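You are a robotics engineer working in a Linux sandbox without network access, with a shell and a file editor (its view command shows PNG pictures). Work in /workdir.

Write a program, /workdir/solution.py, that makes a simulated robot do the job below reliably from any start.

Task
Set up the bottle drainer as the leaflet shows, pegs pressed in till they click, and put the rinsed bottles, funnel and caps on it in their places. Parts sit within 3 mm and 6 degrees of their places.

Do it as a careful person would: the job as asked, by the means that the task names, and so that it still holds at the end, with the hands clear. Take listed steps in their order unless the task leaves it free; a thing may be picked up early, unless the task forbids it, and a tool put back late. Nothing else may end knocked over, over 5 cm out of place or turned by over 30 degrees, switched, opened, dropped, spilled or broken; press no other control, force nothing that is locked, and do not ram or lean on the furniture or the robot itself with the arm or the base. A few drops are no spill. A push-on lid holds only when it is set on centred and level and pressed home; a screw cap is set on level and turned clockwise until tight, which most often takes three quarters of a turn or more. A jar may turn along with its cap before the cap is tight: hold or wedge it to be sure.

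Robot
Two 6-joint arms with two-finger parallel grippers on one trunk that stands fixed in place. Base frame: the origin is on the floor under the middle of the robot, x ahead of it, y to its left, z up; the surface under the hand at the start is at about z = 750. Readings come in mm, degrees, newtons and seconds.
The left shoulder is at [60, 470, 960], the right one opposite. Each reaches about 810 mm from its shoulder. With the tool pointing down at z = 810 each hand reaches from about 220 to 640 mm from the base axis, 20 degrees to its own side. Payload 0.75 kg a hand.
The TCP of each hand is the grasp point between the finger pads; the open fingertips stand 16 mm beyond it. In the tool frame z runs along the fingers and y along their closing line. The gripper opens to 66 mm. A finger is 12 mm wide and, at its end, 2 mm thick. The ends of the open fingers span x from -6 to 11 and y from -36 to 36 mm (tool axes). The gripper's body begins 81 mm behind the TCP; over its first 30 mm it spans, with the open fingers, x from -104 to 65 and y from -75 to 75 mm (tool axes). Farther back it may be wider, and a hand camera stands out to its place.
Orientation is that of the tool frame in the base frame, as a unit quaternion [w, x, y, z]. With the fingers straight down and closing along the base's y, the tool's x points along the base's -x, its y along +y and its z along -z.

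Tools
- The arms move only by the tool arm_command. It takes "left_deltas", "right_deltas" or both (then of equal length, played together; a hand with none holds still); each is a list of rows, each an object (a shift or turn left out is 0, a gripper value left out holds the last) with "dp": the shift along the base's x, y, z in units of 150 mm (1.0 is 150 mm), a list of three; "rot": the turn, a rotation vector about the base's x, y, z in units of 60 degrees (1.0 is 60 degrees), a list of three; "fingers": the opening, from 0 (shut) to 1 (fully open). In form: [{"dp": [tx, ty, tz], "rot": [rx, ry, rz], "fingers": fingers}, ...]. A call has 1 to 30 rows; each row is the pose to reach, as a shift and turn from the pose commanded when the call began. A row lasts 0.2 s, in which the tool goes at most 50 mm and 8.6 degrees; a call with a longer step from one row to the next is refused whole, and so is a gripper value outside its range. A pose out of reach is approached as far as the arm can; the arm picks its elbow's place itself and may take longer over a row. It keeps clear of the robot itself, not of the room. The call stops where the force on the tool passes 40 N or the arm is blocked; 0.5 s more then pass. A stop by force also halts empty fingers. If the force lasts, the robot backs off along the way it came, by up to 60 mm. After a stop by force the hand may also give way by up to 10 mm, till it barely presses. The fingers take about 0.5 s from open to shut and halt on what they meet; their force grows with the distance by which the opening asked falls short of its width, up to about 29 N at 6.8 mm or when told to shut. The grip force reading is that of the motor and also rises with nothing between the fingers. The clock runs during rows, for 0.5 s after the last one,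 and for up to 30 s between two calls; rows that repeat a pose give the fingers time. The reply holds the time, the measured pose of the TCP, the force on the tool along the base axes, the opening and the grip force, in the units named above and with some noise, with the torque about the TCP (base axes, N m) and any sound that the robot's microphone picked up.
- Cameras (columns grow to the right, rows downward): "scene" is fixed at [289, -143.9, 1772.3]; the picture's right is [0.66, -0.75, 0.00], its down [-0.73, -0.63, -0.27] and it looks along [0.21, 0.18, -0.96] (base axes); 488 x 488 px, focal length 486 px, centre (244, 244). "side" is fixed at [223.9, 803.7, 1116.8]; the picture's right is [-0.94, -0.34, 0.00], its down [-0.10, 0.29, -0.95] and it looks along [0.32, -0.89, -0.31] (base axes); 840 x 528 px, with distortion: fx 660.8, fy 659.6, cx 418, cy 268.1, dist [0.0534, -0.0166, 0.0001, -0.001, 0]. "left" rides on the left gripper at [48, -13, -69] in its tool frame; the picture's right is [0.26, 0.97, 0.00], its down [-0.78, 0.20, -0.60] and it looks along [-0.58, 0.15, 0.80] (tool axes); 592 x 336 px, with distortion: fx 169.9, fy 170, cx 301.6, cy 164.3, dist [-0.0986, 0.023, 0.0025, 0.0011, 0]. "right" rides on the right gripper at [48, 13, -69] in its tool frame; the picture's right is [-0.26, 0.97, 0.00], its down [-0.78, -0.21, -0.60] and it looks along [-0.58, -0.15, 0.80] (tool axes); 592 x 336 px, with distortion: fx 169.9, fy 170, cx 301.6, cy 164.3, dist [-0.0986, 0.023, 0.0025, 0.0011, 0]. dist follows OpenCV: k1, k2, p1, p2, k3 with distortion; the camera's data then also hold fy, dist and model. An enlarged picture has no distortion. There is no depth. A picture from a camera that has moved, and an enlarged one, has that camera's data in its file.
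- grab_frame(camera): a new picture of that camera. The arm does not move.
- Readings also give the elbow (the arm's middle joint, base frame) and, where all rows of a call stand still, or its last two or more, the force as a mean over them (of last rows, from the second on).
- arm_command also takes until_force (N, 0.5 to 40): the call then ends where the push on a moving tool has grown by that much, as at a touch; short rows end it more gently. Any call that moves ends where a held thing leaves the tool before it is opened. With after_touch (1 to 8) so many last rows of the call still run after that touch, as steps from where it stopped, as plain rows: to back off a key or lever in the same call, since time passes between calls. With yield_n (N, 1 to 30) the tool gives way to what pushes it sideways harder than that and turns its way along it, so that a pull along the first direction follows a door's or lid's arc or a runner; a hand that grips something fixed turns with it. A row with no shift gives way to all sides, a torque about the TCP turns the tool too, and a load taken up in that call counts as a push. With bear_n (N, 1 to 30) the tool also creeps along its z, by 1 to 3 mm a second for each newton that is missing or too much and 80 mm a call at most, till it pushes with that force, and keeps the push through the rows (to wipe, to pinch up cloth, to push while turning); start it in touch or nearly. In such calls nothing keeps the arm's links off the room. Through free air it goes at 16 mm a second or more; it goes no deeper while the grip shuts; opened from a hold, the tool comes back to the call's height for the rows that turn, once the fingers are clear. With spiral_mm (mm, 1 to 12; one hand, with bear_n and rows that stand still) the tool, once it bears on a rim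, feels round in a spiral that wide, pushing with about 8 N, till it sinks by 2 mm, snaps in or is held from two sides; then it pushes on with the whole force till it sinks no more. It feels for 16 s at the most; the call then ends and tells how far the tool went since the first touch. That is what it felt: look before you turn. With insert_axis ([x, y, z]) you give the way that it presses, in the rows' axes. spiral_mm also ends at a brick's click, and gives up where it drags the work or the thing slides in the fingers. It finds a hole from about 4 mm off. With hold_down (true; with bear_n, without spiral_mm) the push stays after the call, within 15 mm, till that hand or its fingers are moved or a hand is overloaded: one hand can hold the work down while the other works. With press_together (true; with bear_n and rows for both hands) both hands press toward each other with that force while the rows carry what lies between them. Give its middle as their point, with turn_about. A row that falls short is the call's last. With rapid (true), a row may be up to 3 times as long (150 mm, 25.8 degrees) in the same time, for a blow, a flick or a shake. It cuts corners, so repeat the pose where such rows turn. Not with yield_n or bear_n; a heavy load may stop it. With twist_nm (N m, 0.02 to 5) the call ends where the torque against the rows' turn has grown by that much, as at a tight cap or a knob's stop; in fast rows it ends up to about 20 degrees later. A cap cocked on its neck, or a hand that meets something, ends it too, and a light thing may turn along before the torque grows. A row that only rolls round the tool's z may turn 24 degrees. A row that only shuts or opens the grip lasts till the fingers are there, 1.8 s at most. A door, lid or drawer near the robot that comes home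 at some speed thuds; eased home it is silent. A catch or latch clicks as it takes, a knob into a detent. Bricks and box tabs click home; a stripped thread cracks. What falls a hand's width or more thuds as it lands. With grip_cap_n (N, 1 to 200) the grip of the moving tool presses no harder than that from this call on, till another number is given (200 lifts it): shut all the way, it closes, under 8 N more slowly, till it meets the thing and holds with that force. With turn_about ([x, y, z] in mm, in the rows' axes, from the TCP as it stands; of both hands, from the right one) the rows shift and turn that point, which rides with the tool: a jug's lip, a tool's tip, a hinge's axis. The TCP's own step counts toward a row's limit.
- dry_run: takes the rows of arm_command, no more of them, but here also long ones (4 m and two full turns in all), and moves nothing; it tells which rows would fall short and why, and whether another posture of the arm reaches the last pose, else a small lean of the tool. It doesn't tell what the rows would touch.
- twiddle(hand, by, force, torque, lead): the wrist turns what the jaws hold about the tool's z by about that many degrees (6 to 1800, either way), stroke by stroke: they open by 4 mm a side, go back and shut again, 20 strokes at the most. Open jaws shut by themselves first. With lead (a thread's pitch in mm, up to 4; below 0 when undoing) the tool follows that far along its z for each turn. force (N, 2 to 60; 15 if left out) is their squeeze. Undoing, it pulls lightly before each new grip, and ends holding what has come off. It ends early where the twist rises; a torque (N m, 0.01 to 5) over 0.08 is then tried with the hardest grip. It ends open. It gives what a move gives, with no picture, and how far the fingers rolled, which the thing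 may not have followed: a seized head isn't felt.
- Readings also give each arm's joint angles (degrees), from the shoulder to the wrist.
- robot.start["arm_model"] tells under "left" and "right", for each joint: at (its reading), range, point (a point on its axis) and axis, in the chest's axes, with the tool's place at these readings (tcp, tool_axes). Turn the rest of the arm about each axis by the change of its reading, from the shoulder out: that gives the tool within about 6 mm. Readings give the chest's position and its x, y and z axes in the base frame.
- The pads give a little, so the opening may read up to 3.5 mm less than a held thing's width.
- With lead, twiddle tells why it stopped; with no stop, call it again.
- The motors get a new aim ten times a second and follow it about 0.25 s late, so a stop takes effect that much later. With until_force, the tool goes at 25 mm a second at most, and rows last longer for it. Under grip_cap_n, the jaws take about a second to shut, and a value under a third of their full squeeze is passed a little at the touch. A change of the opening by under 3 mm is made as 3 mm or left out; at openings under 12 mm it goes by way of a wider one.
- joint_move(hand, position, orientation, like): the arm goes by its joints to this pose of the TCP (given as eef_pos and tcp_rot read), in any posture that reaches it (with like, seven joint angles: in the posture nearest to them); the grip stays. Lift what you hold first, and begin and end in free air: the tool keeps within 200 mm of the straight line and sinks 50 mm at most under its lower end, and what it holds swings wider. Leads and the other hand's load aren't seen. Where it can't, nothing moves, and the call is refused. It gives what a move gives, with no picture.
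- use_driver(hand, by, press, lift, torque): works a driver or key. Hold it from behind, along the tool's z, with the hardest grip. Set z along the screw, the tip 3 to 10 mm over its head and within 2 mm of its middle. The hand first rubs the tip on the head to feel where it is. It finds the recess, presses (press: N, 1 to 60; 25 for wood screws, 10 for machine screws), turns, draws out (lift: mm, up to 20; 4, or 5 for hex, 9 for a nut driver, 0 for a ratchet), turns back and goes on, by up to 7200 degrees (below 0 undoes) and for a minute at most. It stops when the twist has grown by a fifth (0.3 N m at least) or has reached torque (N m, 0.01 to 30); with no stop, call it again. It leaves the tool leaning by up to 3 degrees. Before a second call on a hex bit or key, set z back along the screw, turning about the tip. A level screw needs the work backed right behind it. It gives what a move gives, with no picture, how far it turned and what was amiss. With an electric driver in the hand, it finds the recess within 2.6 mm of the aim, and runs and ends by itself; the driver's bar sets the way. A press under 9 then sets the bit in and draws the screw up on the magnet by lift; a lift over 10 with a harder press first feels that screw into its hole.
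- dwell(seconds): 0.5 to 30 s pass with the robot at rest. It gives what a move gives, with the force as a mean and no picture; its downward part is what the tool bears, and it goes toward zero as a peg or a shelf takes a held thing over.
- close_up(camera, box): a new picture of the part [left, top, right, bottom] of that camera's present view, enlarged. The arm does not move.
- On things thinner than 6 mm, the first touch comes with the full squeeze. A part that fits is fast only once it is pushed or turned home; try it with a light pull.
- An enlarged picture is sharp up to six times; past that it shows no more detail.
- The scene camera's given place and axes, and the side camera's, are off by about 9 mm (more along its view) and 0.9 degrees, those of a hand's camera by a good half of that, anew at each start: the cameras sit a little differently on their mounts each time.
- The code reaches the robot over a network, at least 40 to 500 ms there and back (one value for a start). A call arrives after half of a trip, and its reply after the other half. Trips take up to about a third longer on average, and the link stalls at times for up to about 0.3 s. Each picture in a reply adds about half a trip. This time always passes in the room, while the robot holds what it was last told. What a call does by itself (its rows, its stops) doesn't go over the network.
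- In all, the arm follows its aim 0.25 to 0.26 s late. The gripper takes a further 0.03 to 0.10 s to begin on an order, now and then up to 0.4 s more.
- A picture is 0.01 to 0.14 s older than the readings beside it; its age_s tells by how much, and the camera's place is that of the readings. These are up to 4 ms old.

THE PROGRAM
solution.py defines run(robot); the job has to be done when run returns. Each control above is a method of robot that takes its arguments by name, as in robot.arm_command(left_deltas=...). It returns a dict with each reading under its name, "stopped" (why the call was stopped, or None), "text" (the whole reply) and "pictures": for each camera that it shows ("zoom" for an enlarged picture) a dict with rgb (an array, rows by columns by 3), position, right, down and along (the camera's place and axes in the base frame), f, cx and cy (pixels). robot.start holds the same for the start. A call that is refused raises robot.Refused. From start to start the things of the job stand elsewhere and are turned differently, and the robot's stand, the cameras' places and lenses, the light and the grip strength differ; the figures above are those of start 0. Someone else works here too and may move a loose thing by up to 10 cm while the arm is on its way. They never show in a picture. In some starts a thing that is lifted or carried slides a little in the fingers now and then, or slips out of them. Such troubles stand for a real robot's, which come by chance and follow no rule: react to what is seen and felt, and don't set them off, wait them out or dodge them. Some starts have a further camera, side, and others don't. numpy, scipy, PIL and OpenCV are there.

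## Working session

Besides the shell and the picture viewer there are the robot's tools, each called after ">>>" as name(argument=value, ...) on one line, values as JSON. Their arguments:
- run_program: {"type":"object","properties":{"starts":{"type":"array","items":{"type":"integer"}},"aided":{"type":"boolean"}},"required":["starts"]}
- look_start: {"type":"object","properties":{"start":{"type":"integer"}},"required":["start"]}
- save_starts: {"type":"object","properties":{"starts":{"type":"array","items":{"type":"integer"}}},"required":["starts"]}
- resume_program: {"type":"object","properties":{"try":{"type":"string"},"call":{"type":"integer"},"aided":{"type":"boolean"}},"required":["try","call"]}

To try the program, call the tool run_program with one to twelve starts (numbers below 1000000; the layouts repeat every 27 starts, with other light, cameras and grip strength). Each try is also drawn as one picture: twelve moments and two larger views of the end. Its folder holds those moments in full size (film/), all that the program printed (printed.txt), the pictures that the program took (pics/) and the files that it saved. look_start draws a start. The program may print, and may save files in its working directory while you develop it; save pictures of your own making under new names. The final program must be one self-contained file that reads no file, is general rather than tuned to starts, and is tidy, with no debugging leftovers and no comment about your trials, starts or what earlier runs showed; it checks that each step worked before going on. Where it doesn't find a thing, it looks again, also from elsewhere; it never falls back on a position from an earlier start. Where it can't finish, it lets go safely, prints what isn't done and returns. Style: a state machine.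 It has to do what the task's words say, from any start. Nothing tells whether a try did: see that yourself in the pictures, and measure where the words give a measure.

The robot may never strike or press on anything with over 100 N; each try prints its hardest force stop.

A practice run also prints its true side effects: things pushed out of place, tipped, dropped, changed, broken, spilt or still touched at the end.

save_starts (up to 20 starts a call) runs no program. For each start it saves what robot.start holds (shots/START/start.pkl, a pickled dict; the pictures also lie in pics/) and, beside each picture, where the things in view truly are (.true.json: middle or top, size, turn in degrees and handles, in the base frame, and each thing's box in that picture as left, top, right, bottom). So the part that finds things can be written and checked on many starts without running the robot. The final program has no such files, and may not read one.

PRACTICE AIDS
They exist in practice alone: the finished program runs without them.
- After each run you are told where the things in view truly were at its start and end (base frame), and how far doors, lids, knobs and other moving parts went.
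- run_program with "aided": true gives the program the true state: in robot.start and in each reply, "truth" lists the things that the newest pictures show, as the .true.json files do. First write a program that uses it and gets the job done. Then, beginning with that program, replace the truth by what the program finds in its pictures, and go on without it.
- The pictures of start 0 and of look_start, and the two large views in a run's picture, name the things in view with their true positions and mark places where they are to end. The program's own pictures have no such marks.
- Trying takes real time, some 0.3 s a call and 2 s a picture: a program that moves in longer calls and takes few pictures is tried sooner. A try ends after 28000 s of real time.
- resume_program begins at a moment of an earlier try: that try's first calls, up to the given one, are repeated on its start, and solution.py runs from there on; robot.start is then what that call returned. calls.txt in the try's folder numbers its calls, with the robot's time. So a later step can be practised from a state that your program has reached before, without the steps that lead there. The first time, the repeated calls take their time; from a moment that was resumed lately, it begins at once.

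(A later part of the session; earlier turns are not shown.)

```bash
cd /workdir; ls; ls dev src; wc -l src/*; cat dev/hooks.py; cat dev/all.py; cat dev/build.py
```

```text
dev
pics
runs
shots
solution.py
src
start0
v
dev:
008_start13.pkl
008_start22.pkl
all.py
an1.py
an10.py
an11.py
an12.py
an13.py
an2.py
an20.py
an21.py
an22.py
an23.py
an24.py
an25.py
an26.py
an27.py
an28.py
an29.py
an3.py
an30.py
an31.py
an32.py
an4.py
an5.py
an6.py
an7.py
an8.py
an9.py
base0.py
bench.py
bench2.py
bench3.py
bl.py
bot.py
build.py
calb.py
calb2.py
dbg3.py
deck.py
e1.py
e2.py
e3.py
e4.py
e5.py
ed.py
exp1.py
exp2.py
exp3.py
exp4.py
exp5.py
exp6.py
fake.py
fin.py
geo.py
h103.py
hooks.py
lib.py
logv.py
lowsup.py
multi.py
pegs.py
plan2.py
plan3.py
plan4.py
q83.py
r59.py
r59b.py
r63.py
r83.py
regr.py
replay.py
series.py
sf1.py
sf2.py
sf3.py
shapefit.py
sim.py
sim2.py
surv.py
t1.py
t2.py
t3.py
t4.py
t5.py
t6.py
t7.py
tr.sh
trb.py
util.py
x41.py
yawb.py
yawc.py
yawt.py

src:
a_geometry.py
b_shapes.py
c_vision.py
d_arm.py
e_plan.py
f_eyes.py
g_job.py
   104 src/a_geometry.py
   210 src/b_shapes.py
   283 src/c_vision.py
   260 src/d_arm.py
   461 src/e_plan.py
   225 src/f_eyes.py
   468 src/g_job.py
  2011 total
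# ---- development hooks
import pickle,time,traceback,os
np.set_printoptions(precision=2,suppress=True,linewidth=200)
class G: fits=[]; views=[]; calls=[]; job=None; t=0; n=0; truth={}; resume=None; lines=[]; summary=[]; most=12; loud=False
G.drop=0; G.plan=None; G.state=None
def inject(name,kw):
    j=G.job
    if not G.drop or name!='arm_command' or not j or not j.arm or not j.arm.held or G.state not in('align','hand_over','relay'): return False
    if G.plan is None:
        rng=np.random.default_rng(int(abs(j.left.robot.start['left_eef_pos'][0])*10)+G.seed)
        G.plan={t.name:int(rng.integers(0,24)) for t in j.room.things if rng.random()<G.drop*G.kinds.get(t.shape.kind,1)}
    rows=kw.get(j.arm.name+'_deltas'); t=j.arm.held.name
    if rows is None or t not in G.plan or 'fingers' in rows[0]: return False
    if G.plan[t]>=len(rows): G.plan[t]-=len(rows); return False
    k=G.plan.pop(t); del rows[k+2:]
    for r in rows[k:]: r['fingers']=min(1,(j.arm.held.shape.width+14)/66)
    G.summary.append(f'{G.n} DROP {t}'); return True
class Spy:
    def __init__(s,r): s.r=r; s.start=r.start; s.Refused=r.Refused
    def __getattr__(s,name):
        def call(**kw):
            G.n+=1; cut=inject(name,kw); r=getattr(s.r,name)(**kw); G.t=r.get('time',G.t)
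            if cut: r=dict(r,stopped='INJECTED drop')
            if r.get('truth'): G.truth=r['truth']
            if name in('arm_command','joint_move'):
                extra=[l for l in r['text'].split('\n') if not l.startswith(('left','right','time','chest'))]
                if any(extra): say('  reply:',' | '.join(extra))
            else: G.pic=r.get('pictures')
            return r
        return call
def say(*a):
    G.lines.append('[%d %.0f] '%(G.n,G.t)+' '.join(map(str,a)))
    if G.loud or os.environ.get('LOUD'): print(G.lines[-1],flush=True)
_look=Eyes.look
def look(s,camera,*a,**k):
    v=_look(s,camera,*a,**k); v.id=len(G.views)
    G.views.append(dict(n=G.n,camera=camera,jpg=cv2.imencode('.png',v.raw)[1],lens=v.lens,q={h:x.q.copy() for h,x in s.arms.items()},opening={h:x.opening for h,x in s.arms.items()},truth=G.truth,pose=v.pose.copy()))
    return v
Eyes.look=look
_fit=Fit.__init__
def fit(s,views,shape,colour,guess,spread,about=None,reach=6.,squeeze=np.eye(4),floor=0.):
    _fit(s,views,shape,colour,guess,spread,about,reach,squeeze,floor)
    name=[k for k,v in globals().items() if v is shape][0]
    G.fits.append(dict(n=G.n,views=[(v.id,v.pose.copy(),cv2.imencode('.png',np.minimum(v.clear,65535).clip(0).astype(np.uint16))[1],G.job.eyes.white[v.camera].copy()) for v in views],shape=name,colour=colour,guess=guess,spread=spread,about=about,reach=reach,floor=floor,doubts=[v.doubt for v in views],squeeze=squeeze,far=s.last,pose=s.pose,support=s.support,seen=s.seen))
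    say('    fit#%d'%(len(G.fits)-1),name,colour,[v.camera for v in views],'sup %.2f/%d'%(s.support,s.seen),change(guess@shift(shape.middle),s.pose@shift(shape.middle)).round(1))
Fit.__init__=fit
_send=Arm.send
def send(s,path,opening=None,**k):
    a0=s.aim.copy(); _send(s,path,opening,**k)
    G.calls.append(dict(n=G.n,t=G.t,h=s.name,path=np.array(path),a0=a0,aim=s.aim.copy(),q=s.q.copy(),way=s.way.copy(),trim=s.trim.copy(),opening=s.opening,held=s.held and s.held.name,F=s.reply[s.name+'_ft_force'],M=s.reply[s.name+'_wrist_torque'],who=traceback.extract_stack()[-2].name))
Arm.send=send
_settle=Arm.settle
def settle(s,tool,*a,**k):
    n=G.n; _settle(s,tool,*a,**k); say('    settle',s.name,G.n-n,'err',change(tool,s.tool()),'q',s.q.round(0))
Arm.settle=settle
def state_of(j):
    return dict(arms={a.name:{k:getattr(a,k) for k in('errors','mount','aim','way','trim','grip')}|{'held':a.held and a.held.name,'engaged':a.engaged is not None} for a in j.arms},
      deck=j.room.deck,centre=j.room.centre,solids={k:[(s.pose,s.half,s.radius) for s in getattr(j.room,k)] for k in('backdrop','trays')},
      things={t.name:(t.pose,t.seat,t.slot,t.done,t.tries,t.clicked) for t in j.room.things},flags={t.name:(t.relayed,t.fallen) for t in j.room.things},scene=j.eyes.scene,white=dict(j.eyes.white),thing=j.thing and j.thing.name,arm=j.arm and j.arm.name,
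      extra={k:v for k,v in vars(j).items() if isinstance(v,(np.ndarray,float,int))})
def restore(j,st):
    for a in j.arms:
        d=dict(st['arms'][a.name]); h=d.pop('held'); vars(a).update(d); a.errors=np.r_[a.errors,np.zeros(17-len(a.errors))]; a.held=h and thing(h); a.engaged=thing(st['thing']).shape if a.engaged else None
    j.room.deck=st['deck']; j.room.centre=st['centre']; j.eyes.scene=st['scene']; j.eyes.white=st['white']; vars(j).update(st['extra'])
    for k,v in st['solids'].items(): setattr(j.room,k,[Solid(*s) for s in v])
    for t in j.room.things: t.pose,t.seat,t.slot,t.done,t.tries,t.clicked=st["things"][t.name]
    for t in j.room.things: t.relayed,t.fallen=st.get('flags',{}).get(t.name,(False,False))
    j.thing=st['thing'] and thing(st['thing']); j.arm=st['arm'] and getattr(j,st['arm'])
STATES={}
def mark(name):
    STATES[G.n]=pickle.loads(pickle.dumps(dict(state_of(G.job),state=name)))
def dump(): pickle.dump(dict(views=G.views,fits=G.fits,calls=G.calls,states=STATES),open('log.pkl','wb'))
def thing(name): return [t for t in G.job.room.things if t.name==name][0]
def desc(g):
    z=g[:3,Z]; p=at(g@shift(1.5,0,6)); return 'h%.0f tilt%.0f head%.0f roll%d'%(p[Z],np.degrees(np.arccos(-z[Z])),np.degrees(np.arctan2(z[Y],z[X])),0 if g[Z,X]<=0 else 180)
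def machine(j,stop=None):
    state=getattr(j,G.resume[1]['state']) if G.resume else j.start
    while state:
        name=G.state=state.__name__; mark(name)
        if stop and stop(j,name): break
        if name!='choose': say('==',name,j.thing and j.thing.name,j.arm and j.arm.held and j.arm.name+' '+desc(inv(j.arm.grip)) or '','cpu %.0f'%time.process_time())
        try: state=state()
        except (Trouble,j.left.robot.Refused) as trouble:
            say('TROUBLE',name,j.thing and j.thing.name,trouble); G.summary.append(f'{G.n} {name} {j.thing and j.thing.name}: {trouble}')
            state=j.recover if j.troubles<G.most else None
        if name=='check' and j.thing.seat is not None:
            say('  seat',untwist(inv(j.thing.place)@j.thing.seat),'miss',np.array(j.thing.miss()))
            if not j.thing.done or state==j.straighten: G.summary.append(f'{G.n} redo {j.thing.name} {np.array(j.thing.miss())}')
        if name=='survey': say('  found',' '.join(t.name+str(carry(t.pose,[t.shape.middle])[0].round().astype(int)) if t.pose is not None else t.name+'?' for t in j.room.things if t.seat is None and t.slot is None))
        if name=='calibrate': say('  errors',j.right.errors,j.left.errors,'deck',at(j.room.deck),yaw(j.room.deck))
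def dev(body):
    def run(robot):
        spy=Spy(robot)
        if G.resume:
            G.n=G.resume[0]; spy.start=dict(spy.dwell(seconds=.5)); spy.start['pictures']={c:spy.grab_frame(camera=c)['pictures'][c] for c in('scene','left','right')}
        G.job=Job(spy)
        if G.resume: restore(G.job,G.resume[1])
        try: body(G.job)
        except Exception: traceback.print_exc(file=__import__('sys').stdout); G.summary.append(traceback.format_exc()[-400:])
        finally:
            dump(); open('trace.txt','w').write('\n'.join(G.lines)+'\n')
            print('SUMMARY done %d/18;'%sum(t.done for t in G.job.room.things),' | '.join(G.summary)[:1500])
    return run
_measure=Job.measure
def measure(j,*x):
    r=_measure(j,*x); a=j.arm; say('  measure slide %.1f'%r,'offset',j.offset().round(1),'top',j.offset([0,0,j.thing.shape.top])[:2].round(1),'turn',change(j.tool_for(np.eye(4)),a.tool())[3:].round(1)); return r
Job.measure=measure
_steer=Arm.steer
def steer(s,tool,*a,**k): _steer(s,tool,*a,**k); say('    steer',s.name,'err',change(tool,s.tool()))
Arm.steer=steer
_push=Arm.push
def push(s,aims,point,forces): _push(s,aims,point,forces); say('    push',forces[-1],'offset',G.job.offset(),'F',s.reply[s.name+'_ft_force'])
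Arm.push=push
_close=Arm.close
def close(s,*a,**k):
    r=_close(s,*a,**k); say('    gripped',s.name,s.opening,'N',s.reply[s.name+'_finger_force']); return r
Arm.close=close
_creep=Arm.creep
def creep(s,tool,point,*a,**k):
    n=G.n; e=lambda:change(tool@shift(point),s.tool()@shift(point)); e0=e(); _creep(s,tool,point,*a,**k); say('    creep',G.n-n,e0[:3].round(1),'->',e().round(1))
Arm.creep=creep
_fetching=Room.fetching
def fetching(s,*a):
    m,p=_fetching(s,*a); say('    plan cost %.1f'%m.cost,m.arm.name,desc(m.grip),'passing' if p else ''); return m,p
Room.fetching=fetching
_seated=Eyes.fit_seated
def seated(s,views,t):
    f=_seated(s,views,t); say('    seated',t.name,'sup %.2f/%d'%(f.support,f.seen),untwist(inv(s.room.deck@t.place)@f.pose).round(1)); return f
Eyes.fit_seated=seated
run=dev(machine)
"""python build.py [dev files...] [@RUN:CALL]  -> solution.py"""
import sys,glob,pickle,base64,zlib
src=''.join(open(f).read() for f in sorted(glob.glob('/workdir/src/[a-z]_*.py')))
for f in sys.argv[1:]:
    if f[0]=='@':
        run,call=f[1:].split(':'); L=pickle.load(open(glob.glob(f'/workdir/runs/{run}*')[0]+'/log.pkl','rb'))
        src+=f'\nG.resume=({int(call)},pickle.loads(__import__("zlib").decompress(__import__("base64").b64decode({base64.b64encode(zlib.compress(pickle.dumps(L["states"][int(call)])))!r}))))\n'
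    else: src+='\n\n'+open('/workdir/dev/'+f).read()
open('/workdir/solution.py','w').write(src.rstrip()+'\n'); compile(src,'solution.py','exec'); print(len(src.splitlines()),'lines')
```

```bash
cd /workdir; cat src/g_job.py
```

```text
# ---------------------------------------------------------------- the job

STRAIGHT_DOWN = np.array([0, 0, -1.0])
SLANT = .55, -.5, -.67                                          # of the left camera's sight for an overview
HAUNTS = [(-20, 0), (-170, 0), (0, 290), (-150, 290), (0, -290), (-150, -290)]      # from the drainer's middle
MOST_TRIES, MOST_TROUBLES, MOST_REVIEWS = 8, 40, 3
WELL_SET, TOLERANCE, AMISS = (2.2, 4), (3, 6), (3.4, 5.3)       # mm and degrees


def above(height):
    return shift(0, 0, height)


class Job:
    """The state machine. Each state is a method that returns the next one."""

    def __init__(self, robot):
        self.arms = self.right, self.left = Arm(robot, 'right'), Arm(robot, 'left')
        self.right.partner, self.left.partner = self.left, self.right
        self.room = Room(leaflet())
        self.eyes = Eyes(robot, self.arms, self.room)
        self.thing = self.arm = None
        self.calibrated, self.too_far, self.drop = False, False, 0.0
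        self.troubles = self.reviews = 0
        self.lost_at = np.zeros(2)

    # ---- getting about

    def parking(self, arm):
        return arm.joints(shift(250, 590 * arm.side, 1090) @ aimed(0, 0))

    def park(self, arm):
        if np.abs(arm.q - self.parking(arm)).max() > 5:
            arm.trim = np.zeros(6)
            arm.follow(route(self.room, arm, self.parking(arm))[0] + [self.parking(arm)])

    def way_to(self, arm, q, opening=None, ahead=()):
        """Waypoints to a posture; an idle hand makes room for it and for the postures ahead."""
        if not np.isfinite(q).all():
            raise Trouble(f'the {arm.name} arm cannot reach there')
        path, spare = route(self.room, arm, q, opening)
        near = min(gap_between(arm.balls(posture), arm.partner.balls()) for posture in (q, *ahead))
        if (spare < 0 or near < 30) and not arm.partner.held:
            self.park(arm.partner)
            path, spare = route(self.room, arm, q, opening)
        if spare < -20:
            raise Trouble(f'there is no free way for the {arm.name} arm')
        arm.trim = np.zeros(6)
        return path

    def travel(self, arm, q, opening=None):
        arm.follow(self.way_to(arm, q, opening) + [q] * 3, opening)

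    def approach(self, arm, tool, goal, opening=None):
        """Travels to a pose and comes to rest there, ready to go on toward a goal."""
        path = self.way_to(arm, arm.joints(tool), opening, arm.joints(between(tool, goal, 2)))
        onward = at(goal) - at(tool)
        arm.settle(tool, 15 * onward / norm(onward), rounds=1, path=path, opening=opening)

    def station(self, watcher, postures):
        """Takes an idle hand to the first of some postures to which the way is free."""
        for q in postures[:8]:
            if np.abs(q - watcher.q).max() < 4:
                return
            path, spare = route(self.room, watcher, q, OPEN)
            if spare >= 0:
                return watcher.follow(path + [q] * 3, OPEN)
        self.park(watcher)

    # ---- handling

    def close_on(self, arm, pose, grip):
        """Slides the fingers round the thing and closes them, which brings it to the middle between them."""
        thing, tool = self.thing, pose @ grip
        arm.engaged = thing.shape
        arm.steer(tool @ shift(0, 0, -30))
        arm.steer(tool)
        if at(inv(tool) @ arm.tool())[Z] < -1.5:
            arm.steer(tool)
        if norm(at(arm.tool()) - at(tool)) > 7:
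            raise Trouble(f'the fingers do not get round the {thing.name}')
        if not arm.close(thing.shape):
            raise Trouble(f'the fingers did not close on the {thing.name}')
        arm.held, arm.grip = thing, twist(untwist(inv(arm.tool()) @ tool) * [1, 0, 1, 0, 1, 0]) @ inv(grip)
        self.arm, thing.pose, thing.seat, thing.slot, thing.fallen = arm, None, None, None, False

    def release(self, arm, distance=STANDOFF):
        """Opens the fingers and draws them back from what they are round."""
        arm.open(max(arm.opening, loose(arm.engaged)), rows=2)
        arm.held = arm.engaged = None
        arm.glide(-distance * arm.tool()[:3, Z])

    def place(self):
        return self.room.deck @ self.thing.place

    def tool_for(self, pose):
        """The tool's pose that gives the held thing a pose from its place."""
        return self.place() @ pose @ inv(self.arm.grip)

    def offset(self, point=(0, 0, 0), pose=np.eye(4)):
        """How far a point of the held thing is from where a pose from its place would have it."""
        return (carry(inv(self.place()) @ self.arm.load(), [point]) - carry(pose, [point]))[0]

    def regrip(self, arm, fit):
        """Takes from a fit how the thing sits in the fingers, and tells by how much it has slid."""
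        if fit.support < SURE:
            raise Trouble(f'the {self.thing.name} is not to be made out in the fingers')
        slide = self.thing.shape.apart(fit.pose, arm.load())
        arm.grip = inv(arm.tool()) @ fit.pose
        return slide

    def measure(self, spread=IN_HAND):
        """Finds where the deck is and how the thing sits in the fingers."""
        arm, thing = self.arm, self.thing
        if not arm.holds(thing.shape):
            raise Trouble(f'the {thing.name} has left the fingers')
        return self.regrip(arm, self.eyes.fit_held(self.eyes.compare(arm, thing, arm.load()), arm, spread))

    def centre(self, pose, point, within, spread=IN_HAND):
        """Brings the held thing to a pose from its place, till the pictures have a point of it right."""
        arm = self.arm
        for leeway in (1, 1, 1.3, 1.6, 2):
            miss = change(arm.tool(), self.tool_for(pose))
            if norm(miss[:3]) > 3.5 or norm(miss[3:]) > 1.2:
                arm.steer(self.tool_for(pose), 4)
            arm.creep(self.tool_for(pose), carry(arm.grip, [point])[0], .6 * within)
            if self.measure(spread) < 2.5 * leeway and norm(self.offset(point, pose)[:2]) < within * leeway:
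                return
        raise Trouble(f'the {self.thing.name} does not come to rest over its place')

    # ---- the states that prepare

    def start(self):
        for arm in self.arms:
            arm.rest_at(arm.q - [0, 12, 0, 0, 0, 0])
            arm.follow([self.parking(arm) - [0, 12, 0, 0, 0, 0], self.parking(arm)], OPEN)
        return self.survey

    def survey(self):
        """Finds the drainer, the trays and the parts in the scene camera's pictures."""
        for arm in self.arms:
            self.park(arm)
        if not self.eyes.find_drainer('scene'):
            arm = self.left if self.right.held else self.right
            self.station(arm, overlooks(self.room, arm, WORKPLACE[0], STRAIGHT_DOWN))
            if not self.eyes.find_drainer(arm.name):
                raise Trouble('the drainer is not to be seen')
            self.park(arm)
        self.eyes.find_parts()
        if not self.calibrated:
            return self.calibrate
        return self.draw_near if self.too_far and self.troubles < 3 else self.choose

    def calibrate(self):
        """Each hand's camera looks at the deck from several postures, which shows its arm's errors."""
        eyes, room, sightings, deck = self.eyes, self.room, [], self.room.deck
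        for arm in self.arms:
            self.park(arm.partner)
            q, _ = lookouts(room, arm, at(deck), (230, 290, 360), 42)
            postures, count = telling_postures(arm, q[self.troubles::self.troubles + 1], deck, 6), 0
            for posture in postures:
                self.travel(arm, posture, OPEN)
                doubt = 18 if count > 1 else 45
                view = eyes.look(arm.name, around(DRAINER, deck, doubt))
                fit = eyes.search_deck(view, deck, at(deck), (doubt + 10,) * 2, yaw(deck) + np.arange(-8, 9, 4),
                                       [20, 20, 15, 4, 4, 5])
                if fit.support > .85:
                    doubts = fit.doubts + np.diag([.3, .3, .3, .05, .05, .05]) ** 2
                    sightings.append((arm, arm.q, inv(view.pose) @ fit.pose, np.linalg.cholesky(inv(doubts)).T))
                    deck, misses = fit_errors(self.arms, sightings, deck)
                    count += 1
                elif len(postures) < 11:
                    postures.append(posture)
            if count < 4 or (misses > 5 + 2 * self.troubles).sum() > 1:
                raise Trouble(f'the {arm.name} camera did not see the drainer well')
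        correction = deck @ inv(room.deck)
        eyes.scene = correction @ eyes.scene
        room.move(correction)
        self.calibrated, self.too_far = True, room.deck[X, 3] + max(room.deck[Y, 3], 0) > 550
        return self.draw_near if self.too_far else self.choose

    def draw_near(self):
        """Pulls a drainer that stands at the end of the arms' reach a little nearer, by its front wall."""
        arm, room = self.right, self.room
        tilts, rolls = grid([15, 22, 30, 38, 45], [0, 180]).T
        tools = shift(np.outer(8.5 * np.sin(np.radians(tilts)) - 5.5, [0, 0, 1])) @ aimed(90, tilts, rolls)
        tools = room.deck @ shift(-93, 0, 0) @ tools @ shift(-1.5, 0, -16)
        tool = tools[np.argmin(strain(arm.joints(above(LIFT) @ tools)) + tilts / 100)]
        self.approach(arm, above(LIFT) @ tool, tool, 26)
        arm.settle(above(LIFT) @ tool, 12 * STRAIGHT_DOWN)
        arm.engaged = DRAINER
        arm.steer(tool)
        if not arm.close(DRAINER):
            raise Trouble('the fingers did not close on the wall of the drainer')
        self.too_far = False
        arm.glide(-44 * room.deck[:3, X], pace=4)
        arm.ease()
        self.release(arm)
        return self.survey

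    # ---- the states that bring a part

    def choose(self):
        """Goes on with the first part of the leaflet that is not in its place."""
        if self.arm and self.arm.held:
            return self.align if self.thing.tries < MOST_TRIES and self.troubles < MOST_TROUBLES else self.relay
        due = [thing for thing in self.room.things if not thing.done and thing.tries < MOST_TRIES
               and (thing.base is None or thing.base.done) and self.troubles < MOST_TROUBLES]
        self.thing = due[0] if due else None
        if self.thing is None:
            return self.review if self.reviews < MOST_REVIEWS else self.finish
        if self.thing.seat is not None:
            return self.fetch
        self.room.allot(self.thing)
        return self.seek if self.thing.fallen or self.thing.tries > 2 and self.thing.slot is None else self.fetch

    def seek(self):
        """Looks from three sides for a thing that has fallen, first where it is likeliest to be."""
        thing, room = self.thing, self.room
        guess, thing.pose = thing.pose, None
        spots = [] if guess is None else [carry(guess, [thing.shape.middle])[0, :2]]
        spots += sorted(room.centre + HAUNTS, key=lambda spot: norm(spot - self.lost_at))
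        for spot in spots:
            for arm in self.arms:
                self.station(arm, overlooks(room, arm, spot, np.multiply(SLANT, [1, arm.side, 1])))
            thing.pose, guess = self.eyes.find_fallen(thing, spot, guess), None
            if thing.pose is not None:
                return self.fetch
        raise Trouble(f'the {thing.name} is not to be seen')

    def fetch(self):
        """Looks at the thing from close by, takes it and lifts it."""
        thing, room = self.thing, self.room
        guess, lift = room.pose(thing), LIFT if thing.seat is None else hover_height(thing) + 8
        (_, arm, grip, _), passing = room.fetching(self.arms, thing)
        self.approach(arm, guess @ grip @ shift(0, 0, -STANDOFF), guess @ grip, roomy(thing.shape))
        fit = self.eyes.fit_loose([self.eyes.look(arm.name, around(thing.shape, guess, 12))], thing, guess)
        if fit.support < SURE:
            thing.seat, thing.slot = None, None if thing.tries else thing.slot
            raise Trouble(f'the {thing.name} is not where it was')
        self.close_on(arm, fit.pose, grip)
        arm.glide([0, 0, lift])
        return self.passing() if passing else self.align

    def passing(self):
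        """The state that leads to another grip."""
        finals = [move for arm in self.arms for move in self.room.final_grips(arm, self.thing)]
        in_the_air, by_table = regrip_costs(self.thing, Move(0, self.arm, inv(self.arm.grip)), finals)
        return self.hand_over if in_the_air < by_table else self.relay

    def hand_over(self):
        """One hand gives the thing to the other in the air."""
        thing, giver, taker = self.thing, self.arm, self.arm.partner
        first = Move(0, giver, inv(giver.grip))
        seconds = second_grips(thing.shape, first, self.room.final_grips(taker, thing))
        pose, grip = self.room.meeting(thing, first, seconds[:8])
        self.travel(giver, giver.joints(pose @ first.grip))
        tool = giver.load() @ grip
        self.approach(taker, tool @ shift(0, 0, -2 * STANDOFF), tool, roomy(thing.shape))
        taker.steer(giver.load() @ grip @ shift(0, 0, -STANDOFF), 10)
        views = [self.eyes.look(arm.name, around(thing.shape, giver.load(), 12)) for arm in (giver, taker)]
        views[0].doubt, views[1].doubt = (.3, .1), ARMS_APART
        fit = self.eyes.fit_held(views, giver)
        if self.regrip(giver, fit) > 12:
            raise Trouble(f'the {thing.name} has slid in the fingers')
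        self.close_on(taker, fit.last, grip)
        self.release(giver, 2 * STANDOFF)
        return self.align

    def relay(self):
        """Lays the thing on a free spot, for either hand to take it anew."""
        arm, thing, tool = self.arm, self.thing, self.room.relay(self.arm)
        self.approach(arm, above(LIFT) @ tool, tool)
        arm.settle(above(LIFT) @ tool, 12 * STRAIGHT_DOWN)
        arm.steer(tool)
        thing.pose, thing.relayed, thing.tries = arm.load(), True, thing.tries + 1
        self.release(arm)
        return self.choose

    # ---- the states that set a part

    def align(self):
        """Brings the held thing to rest straight over its place."""
        arm, thing, room = self.arm, self.thing, self.room
        shape, hover = thing.shape, hover_height(thing)
        cost, _, grip, self.drop = room.sets(arm, thing, inv(arm.grip)[None])[0]
        if not np.isfinite(cost):
            thing.tries += 1
            return self.passing() if thing.tries % 3 else self.relay
        arm.grip = inv(grip)
        ways = np.array([self.tool_for(above(height)) for height in (hover + 12, hover / 2, self.drop)])
        self.approach(arm, ways[0], ways[-1])
        axis = carry(ways @ arm.grip, np.outer(np.linspace(0, shape.top, 4), [0, 0, 1]))
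        self.station(arm.partner, outposts(room, arm, ways, axis))
        if self.measure() > 12:
            raise Trouble(f'the {thing.name} has slid in the fingers')
        if shape is RAIL:
            return self.lay
        self.centre(above(hover), [0, 0, shape.corners[:, Z].min()], 1.0 if shape.kind == 'peg' else 2.0)
        return self.press if shape.kind == 'peg' else self.lower

    def press(self):
        """Presses a peg home, till it is heard to snap in.

        The tip goes in on the shoulder's side of the hole, since a trailing elbow and a touch both turn it outward.
        """
        arm, thing = self.arm, self.thing
        arm.sounds, point = '', at(self.place())
        inward = (at(arm.shoulder) - point) * [1, 1, 0]
        entry = shift(inward / norm(inward) * (.7 - .4 * arm.way[2])) @ self.tool_for(above(12))
        aims = arm.commands(np.r_[arm.line(arm.tool(), entry, 2), arm.line(entry, self.tool_for(above(4)), 3)])
        arm.push(np.r_[aims, aims[[-1] * 3]], point, [0] * len(aims) + [2, 3, 3])
        entered = self.offset()[Z] < 9.5
        for forces in ([6, 8, 10, 12, 12], [14, 16, 16], [18, 20, 22, 22]) if entered else ():
            if 'snap' not in arm.sounds:
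                arm.push(aims[-1], point, forces)
        arm.ease()
        if 'snap' not in arm.sounds:
            raise Trouble(f'the {thing.name} did not snap in')
        thing.clicked = True
        return self.let_go

    def lay(self):
        """Lets the rail down into its trough, a corner first."""
        arm, way = self.arm, rail_way(self.arm.side)
        self.centre(way[0], [0, 0, 0], 1.2)
        arm.steer(self.tool_for(way[1]), 3)
        tools = self.tool_for(way)
        lines = [arm.line(first, second, 2) for first, second in zip(tools[1:], tools[2:])]
        arm.follow(np.concatenate([np.r_[line, line[-1:]] for line in lines]))
        arm.push(arm.aim, at(self.place()), [1, 2, 3, 3])
        seated = self.offset()[Z] < 3.5
        arm.ease()
        if not seated:
            raise Trouble(f'the {self.thing.name} did not go down into its trough')
        return self.let_go

    def lower(self):
        """Brings a bottle, the funnel or a cap down over its peg or stud."""
        arm, thing, hover = self.arm, self.thing, hover_height(self.thing)
        for height in (hover - 24, self.drop + 40, self.drop + 12) if thing.shape is not CAP else ():
            if self.drop < height < self.offset()[Z] - 2:
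                arm.steer(self.tool_for(above(height)))
                if thing.shape.kind == 'bottle' and height == hover - 24:
                    self.measure()
                if self.offset()[Z] > height + 7 or norm(self.offset()[:2]) > 7:
                    raise Trouble(f'the {thing.name} did not go down over its peg')
        return self.set_down

    def set_down(self):
        """The last millimetres: nothing guides a bottle or a cap, so it is centred by sight."""
        arm, thing = self.arm, self.thing
        if thing.shape is CAP:
            self.centre(above(3), [0, 0, thing.shape.top], 1.0)
        elif thing.shape is not FUNNEL:
            self.centre(above(4), [0, 0, thing.shape.top], 1.0, STEADY)
        if self.offset()[Z] > self.drop + 4.5:
            arm.steer(self.tool_for(above(self.drop + 2)))
        if self.offset()[Z] > self.drop + 7:
            raise Trouble(f'the {thing.name} did not go down into its place')
        return self.let_go

    def let_go(self):
        arm, thing = self.arm, self.thing
        off = level(inv(self.place()) @ arm.load(), 0)
        thing.seat = thing.place @ (off if thing.shape.soft else np.eye(4))
        self.release(arm)
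        return self.check

    def check(self):
        """Looks at how the thing sits, now that it is let go."""
        thing, room = self.thing, self.room
        thing.done = thing.clicked
        views = self.eyes.compare(self.arm, thing, room.pose(thing))
        fit = self.eyes.fit_seated(views, thing)
        if fit.support < SURE:
            if thing.clicked:
                return self.choose
            thing.seat = None
            raise Trouble(f'the {thing.name} is not in its place')
        thing.seat = inv(room.deck) @ fit.pose
        if thing.within(WELL_SET if thing.tries < 3 and thing.shape is not FUNNEL else TOLERANCE):
            thing.done = True
            return self.choose
        thing.tries += 1
        if thing.clicked:
            return self.straighten if thing.tries < 4 else self.choose
        return self.adjust if thing.shape.soft and thing.miss()[0] < 14 and thing.tries < MOST_TRIES else self.choose

    def adjust(self):
        """Takes a bottle or cap that sits askew once more, without lifting it off its peg or stud."""
        arm, thing = self.arm, self.thing
        self.close_on(arm, self.room.pose(thing), inv(arm.grip))
        arm.glide([0, 0, 6], 3)
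        if thing.shape is not CAP:
            arm.steer(self.tool_for(above(10)), 3)
            arm.steer(self.tool_for(above(hover_height(thing) - 30)))
        self.measure()
        return self.lower

    def straighten(self):
        """Takes a peg that leans in its hole by its tip and stands it upright."""
        arm, grip = self.arm, inv(self.arm.grip)
        self.close_on(arm, self.room.pose(self.thing), above(self.thing.shape.top - 13 - grip[Z, 3]) @ grip)
        self.measure()
        arm.creep(self.tool_for(np.eye(4)), [0, 0, 0], .5)
        return self.let_go

    # ---- the states that end

    def review(self):
        """Looks over the drainer from both sides, for a part that has been shifted since it was set."""
        room, eyes = self.room, self.eyes
        self.reviews += 1
        for arm in self.arms:
            self.station(arm, overlooks(room, arm, at(room.deck), np.multiply(SLANT, [1, arm.side, 1])))
        views = eyes.compare(self.right, room.things[0], room.deck @ room.things[0].place)
        tops = [thing for thing in room.things if thing.done and not thing.clicked and thing.shape is not RAIL]
        for thing in tops:
            fit = eyes.fit_seated(views, thing)
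            if fit.support > .75:
                thing.seat = inv(room.deck) @ fit.pose
                thing.done = thing.within(AMISS)
            elif fit.support < .5 and fit.seen > 40:
                thing.seat, thing.done, thing.tries = None, False, thing.tries + 1
        return self.finish if all(thing.done for thing in tops) else self.survey

    def recover(self):
        """After a step that failed: frees the hands, then looks anew."""
        arm, thing = self.arm, self.thing
        self.troubles += 1
        if thing:
            thing.tries += 1
        if arm:
            self.lost_at = at(arm.tool())[:2]
        for hand in self.arms:
            hand.rest_at(hand.q - give(hand.q)[0])
            if hand.engaged and not (hand is arm and hand.held and not thing.clicked and hand.close(thing.shape)):
                self.release(hand)
        if thing and thing.clicked and thing.seat is None:
            thing.seat = thing.place
        found = self.room.deck is not None and self.eyes.find_drainer('scene')
        if not (arm and arm.held):
            return self.survey
        offset, hover = self.offset(), hover_height(thing)
        if norm(offset[:2]) < 60 and offset[Z] < hover + 5:
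            arm.glide([0, 0, hover + 12 - offset[Z]])
        return self.choose if found else self.survey

    def finish(self):
        for arm in self.arms:
            if arm.engaged:
                self.release(arm)
            self.park(arm)


def run(robot):
    job = Job(robot)
    state, failures = job.start, 0
    while state and failures < MOST_TROUBLES + 10:
        try:
            state = state()
        except (Trouble, robot.Refused) as trouble:
            print(f'{state.__name__}: {trouble}')
            failures += 1
            state = job.recover if failures < MOST_TROUBLES + 6 else job.finish
    undone = [thing.name for thing in job.room.things if not thing.done]
    print('Not done: ' + ', '.join(undone) if undone else 'The drainer is set up and loaded.')
```

>>> resume_program(try="024_start103", call=372, aided=true)

```text
start 103: the program ran to its end; ended at 1598 s after 629 calls; force stops 0; side effects: none; picture: runs/025_start103/film.png
truly, at the start (base frame, mm): bottle drainer middle [557.0, -48.0, 762.0], turned -88.0 degrees; cap rail middle [477.0, -338.0, 768.0], turned -85.0 degrees; rinsed pink bottle middle [604.0, 309.0, 771.0], turned -91.0 degrees; rinsed cap middle [403.0, -247.0, 763.0], turned -85.0 degrees; rinsed green bottle middle [603.0, 234.0, 771.0], turned -91.0 degrees; rinsed cap middle [407.0, -295.0, 763.0], turned -85.0 degrees; rinsed orange bottle middle [448.0, 236.0, 769.0], turned -91.0 degrees; rinsed cap middle [411.0, -343.0, 763.0], turned -85.0 degrees; rinsed purple bottle middle [447.0, 161.0, 769.0], turned -91.0 degrees; rinsed cap middle [415.0, -391.0, 763.0], turned -85.0 degrees; rinsed yellow bottle middle [449.0, 311.0, 769.0], turned -91.0 degrees; rinsed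 cap middle [419.0, -439.0, 763.0], turned -85.0 degrees; small funnel middle [609.0, 160.0, 787.0], turned -91.0 degrees; long peg middle [531.0, -233.0, 830.0], turned -85.0 degrees; long peg middle [534.0, -273.0, 830.0], turned -85.0 degrees; long peg middle [537.0, -312.0, 830.0], turned -85.0 degrees
truly, at the end (base frame, mm): bottle drainer middle [521.0, -53.0, 762.0], turned -88.0 degrees; cap rail middle [450.0, -56.0, 776.0], turned -88.0 degrees; rinsed pink bottle middle [576.0, 30.0, 844.0], turned 91.0 degrees; rinsed cap middle [448.0, 33.0, 787.0], turned -144.0 degrees; rinsed green bottle middle [582.0, -134.0, 844.0], turned -91.0 degrees; rinsed cap middle [449.0, -12.0, 787.0], turned -175.0 degrees; rinsed orange bottle middle [509.0, 28.0, 827.0], turned 91.0 degrees; rinsed cap middle [451.0, -57.0, 787.0], turned -172.0 degrees; rinsed purple bottle middle [513.0, -53.0, 827.0], turned -89.0 degrees; rinsed cap middle [451.0, -100.0, 787.0], turned -174.0 degrees; rinsed yellow bottle middle [515.0, -135.0, 827.0], turned -90.0 degrees; rinsed cap middle [454.0, -143.0, 787.0], turned -171.0 degrees; small funnel middle [578.0, -51.0, 803.0], turned -20.0 degrees; long peg middle [576.0, 30.0, 830.0], turned 18.0 degrees; long peg middle [579.0, -51.0, 830.0], turned -44.0 degrees; long peg middle [581.0, -134.0, 830.0], turned 32.0 degrees
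SUMMARY done 18/18; 402 fetch funnel: the funnel is not where it was | 448 seek funnel: the funnel is not to be seen | 494 seek funnel: the funnel is not to be seen | 540 seek funnel: the funnel is not to be seen
```

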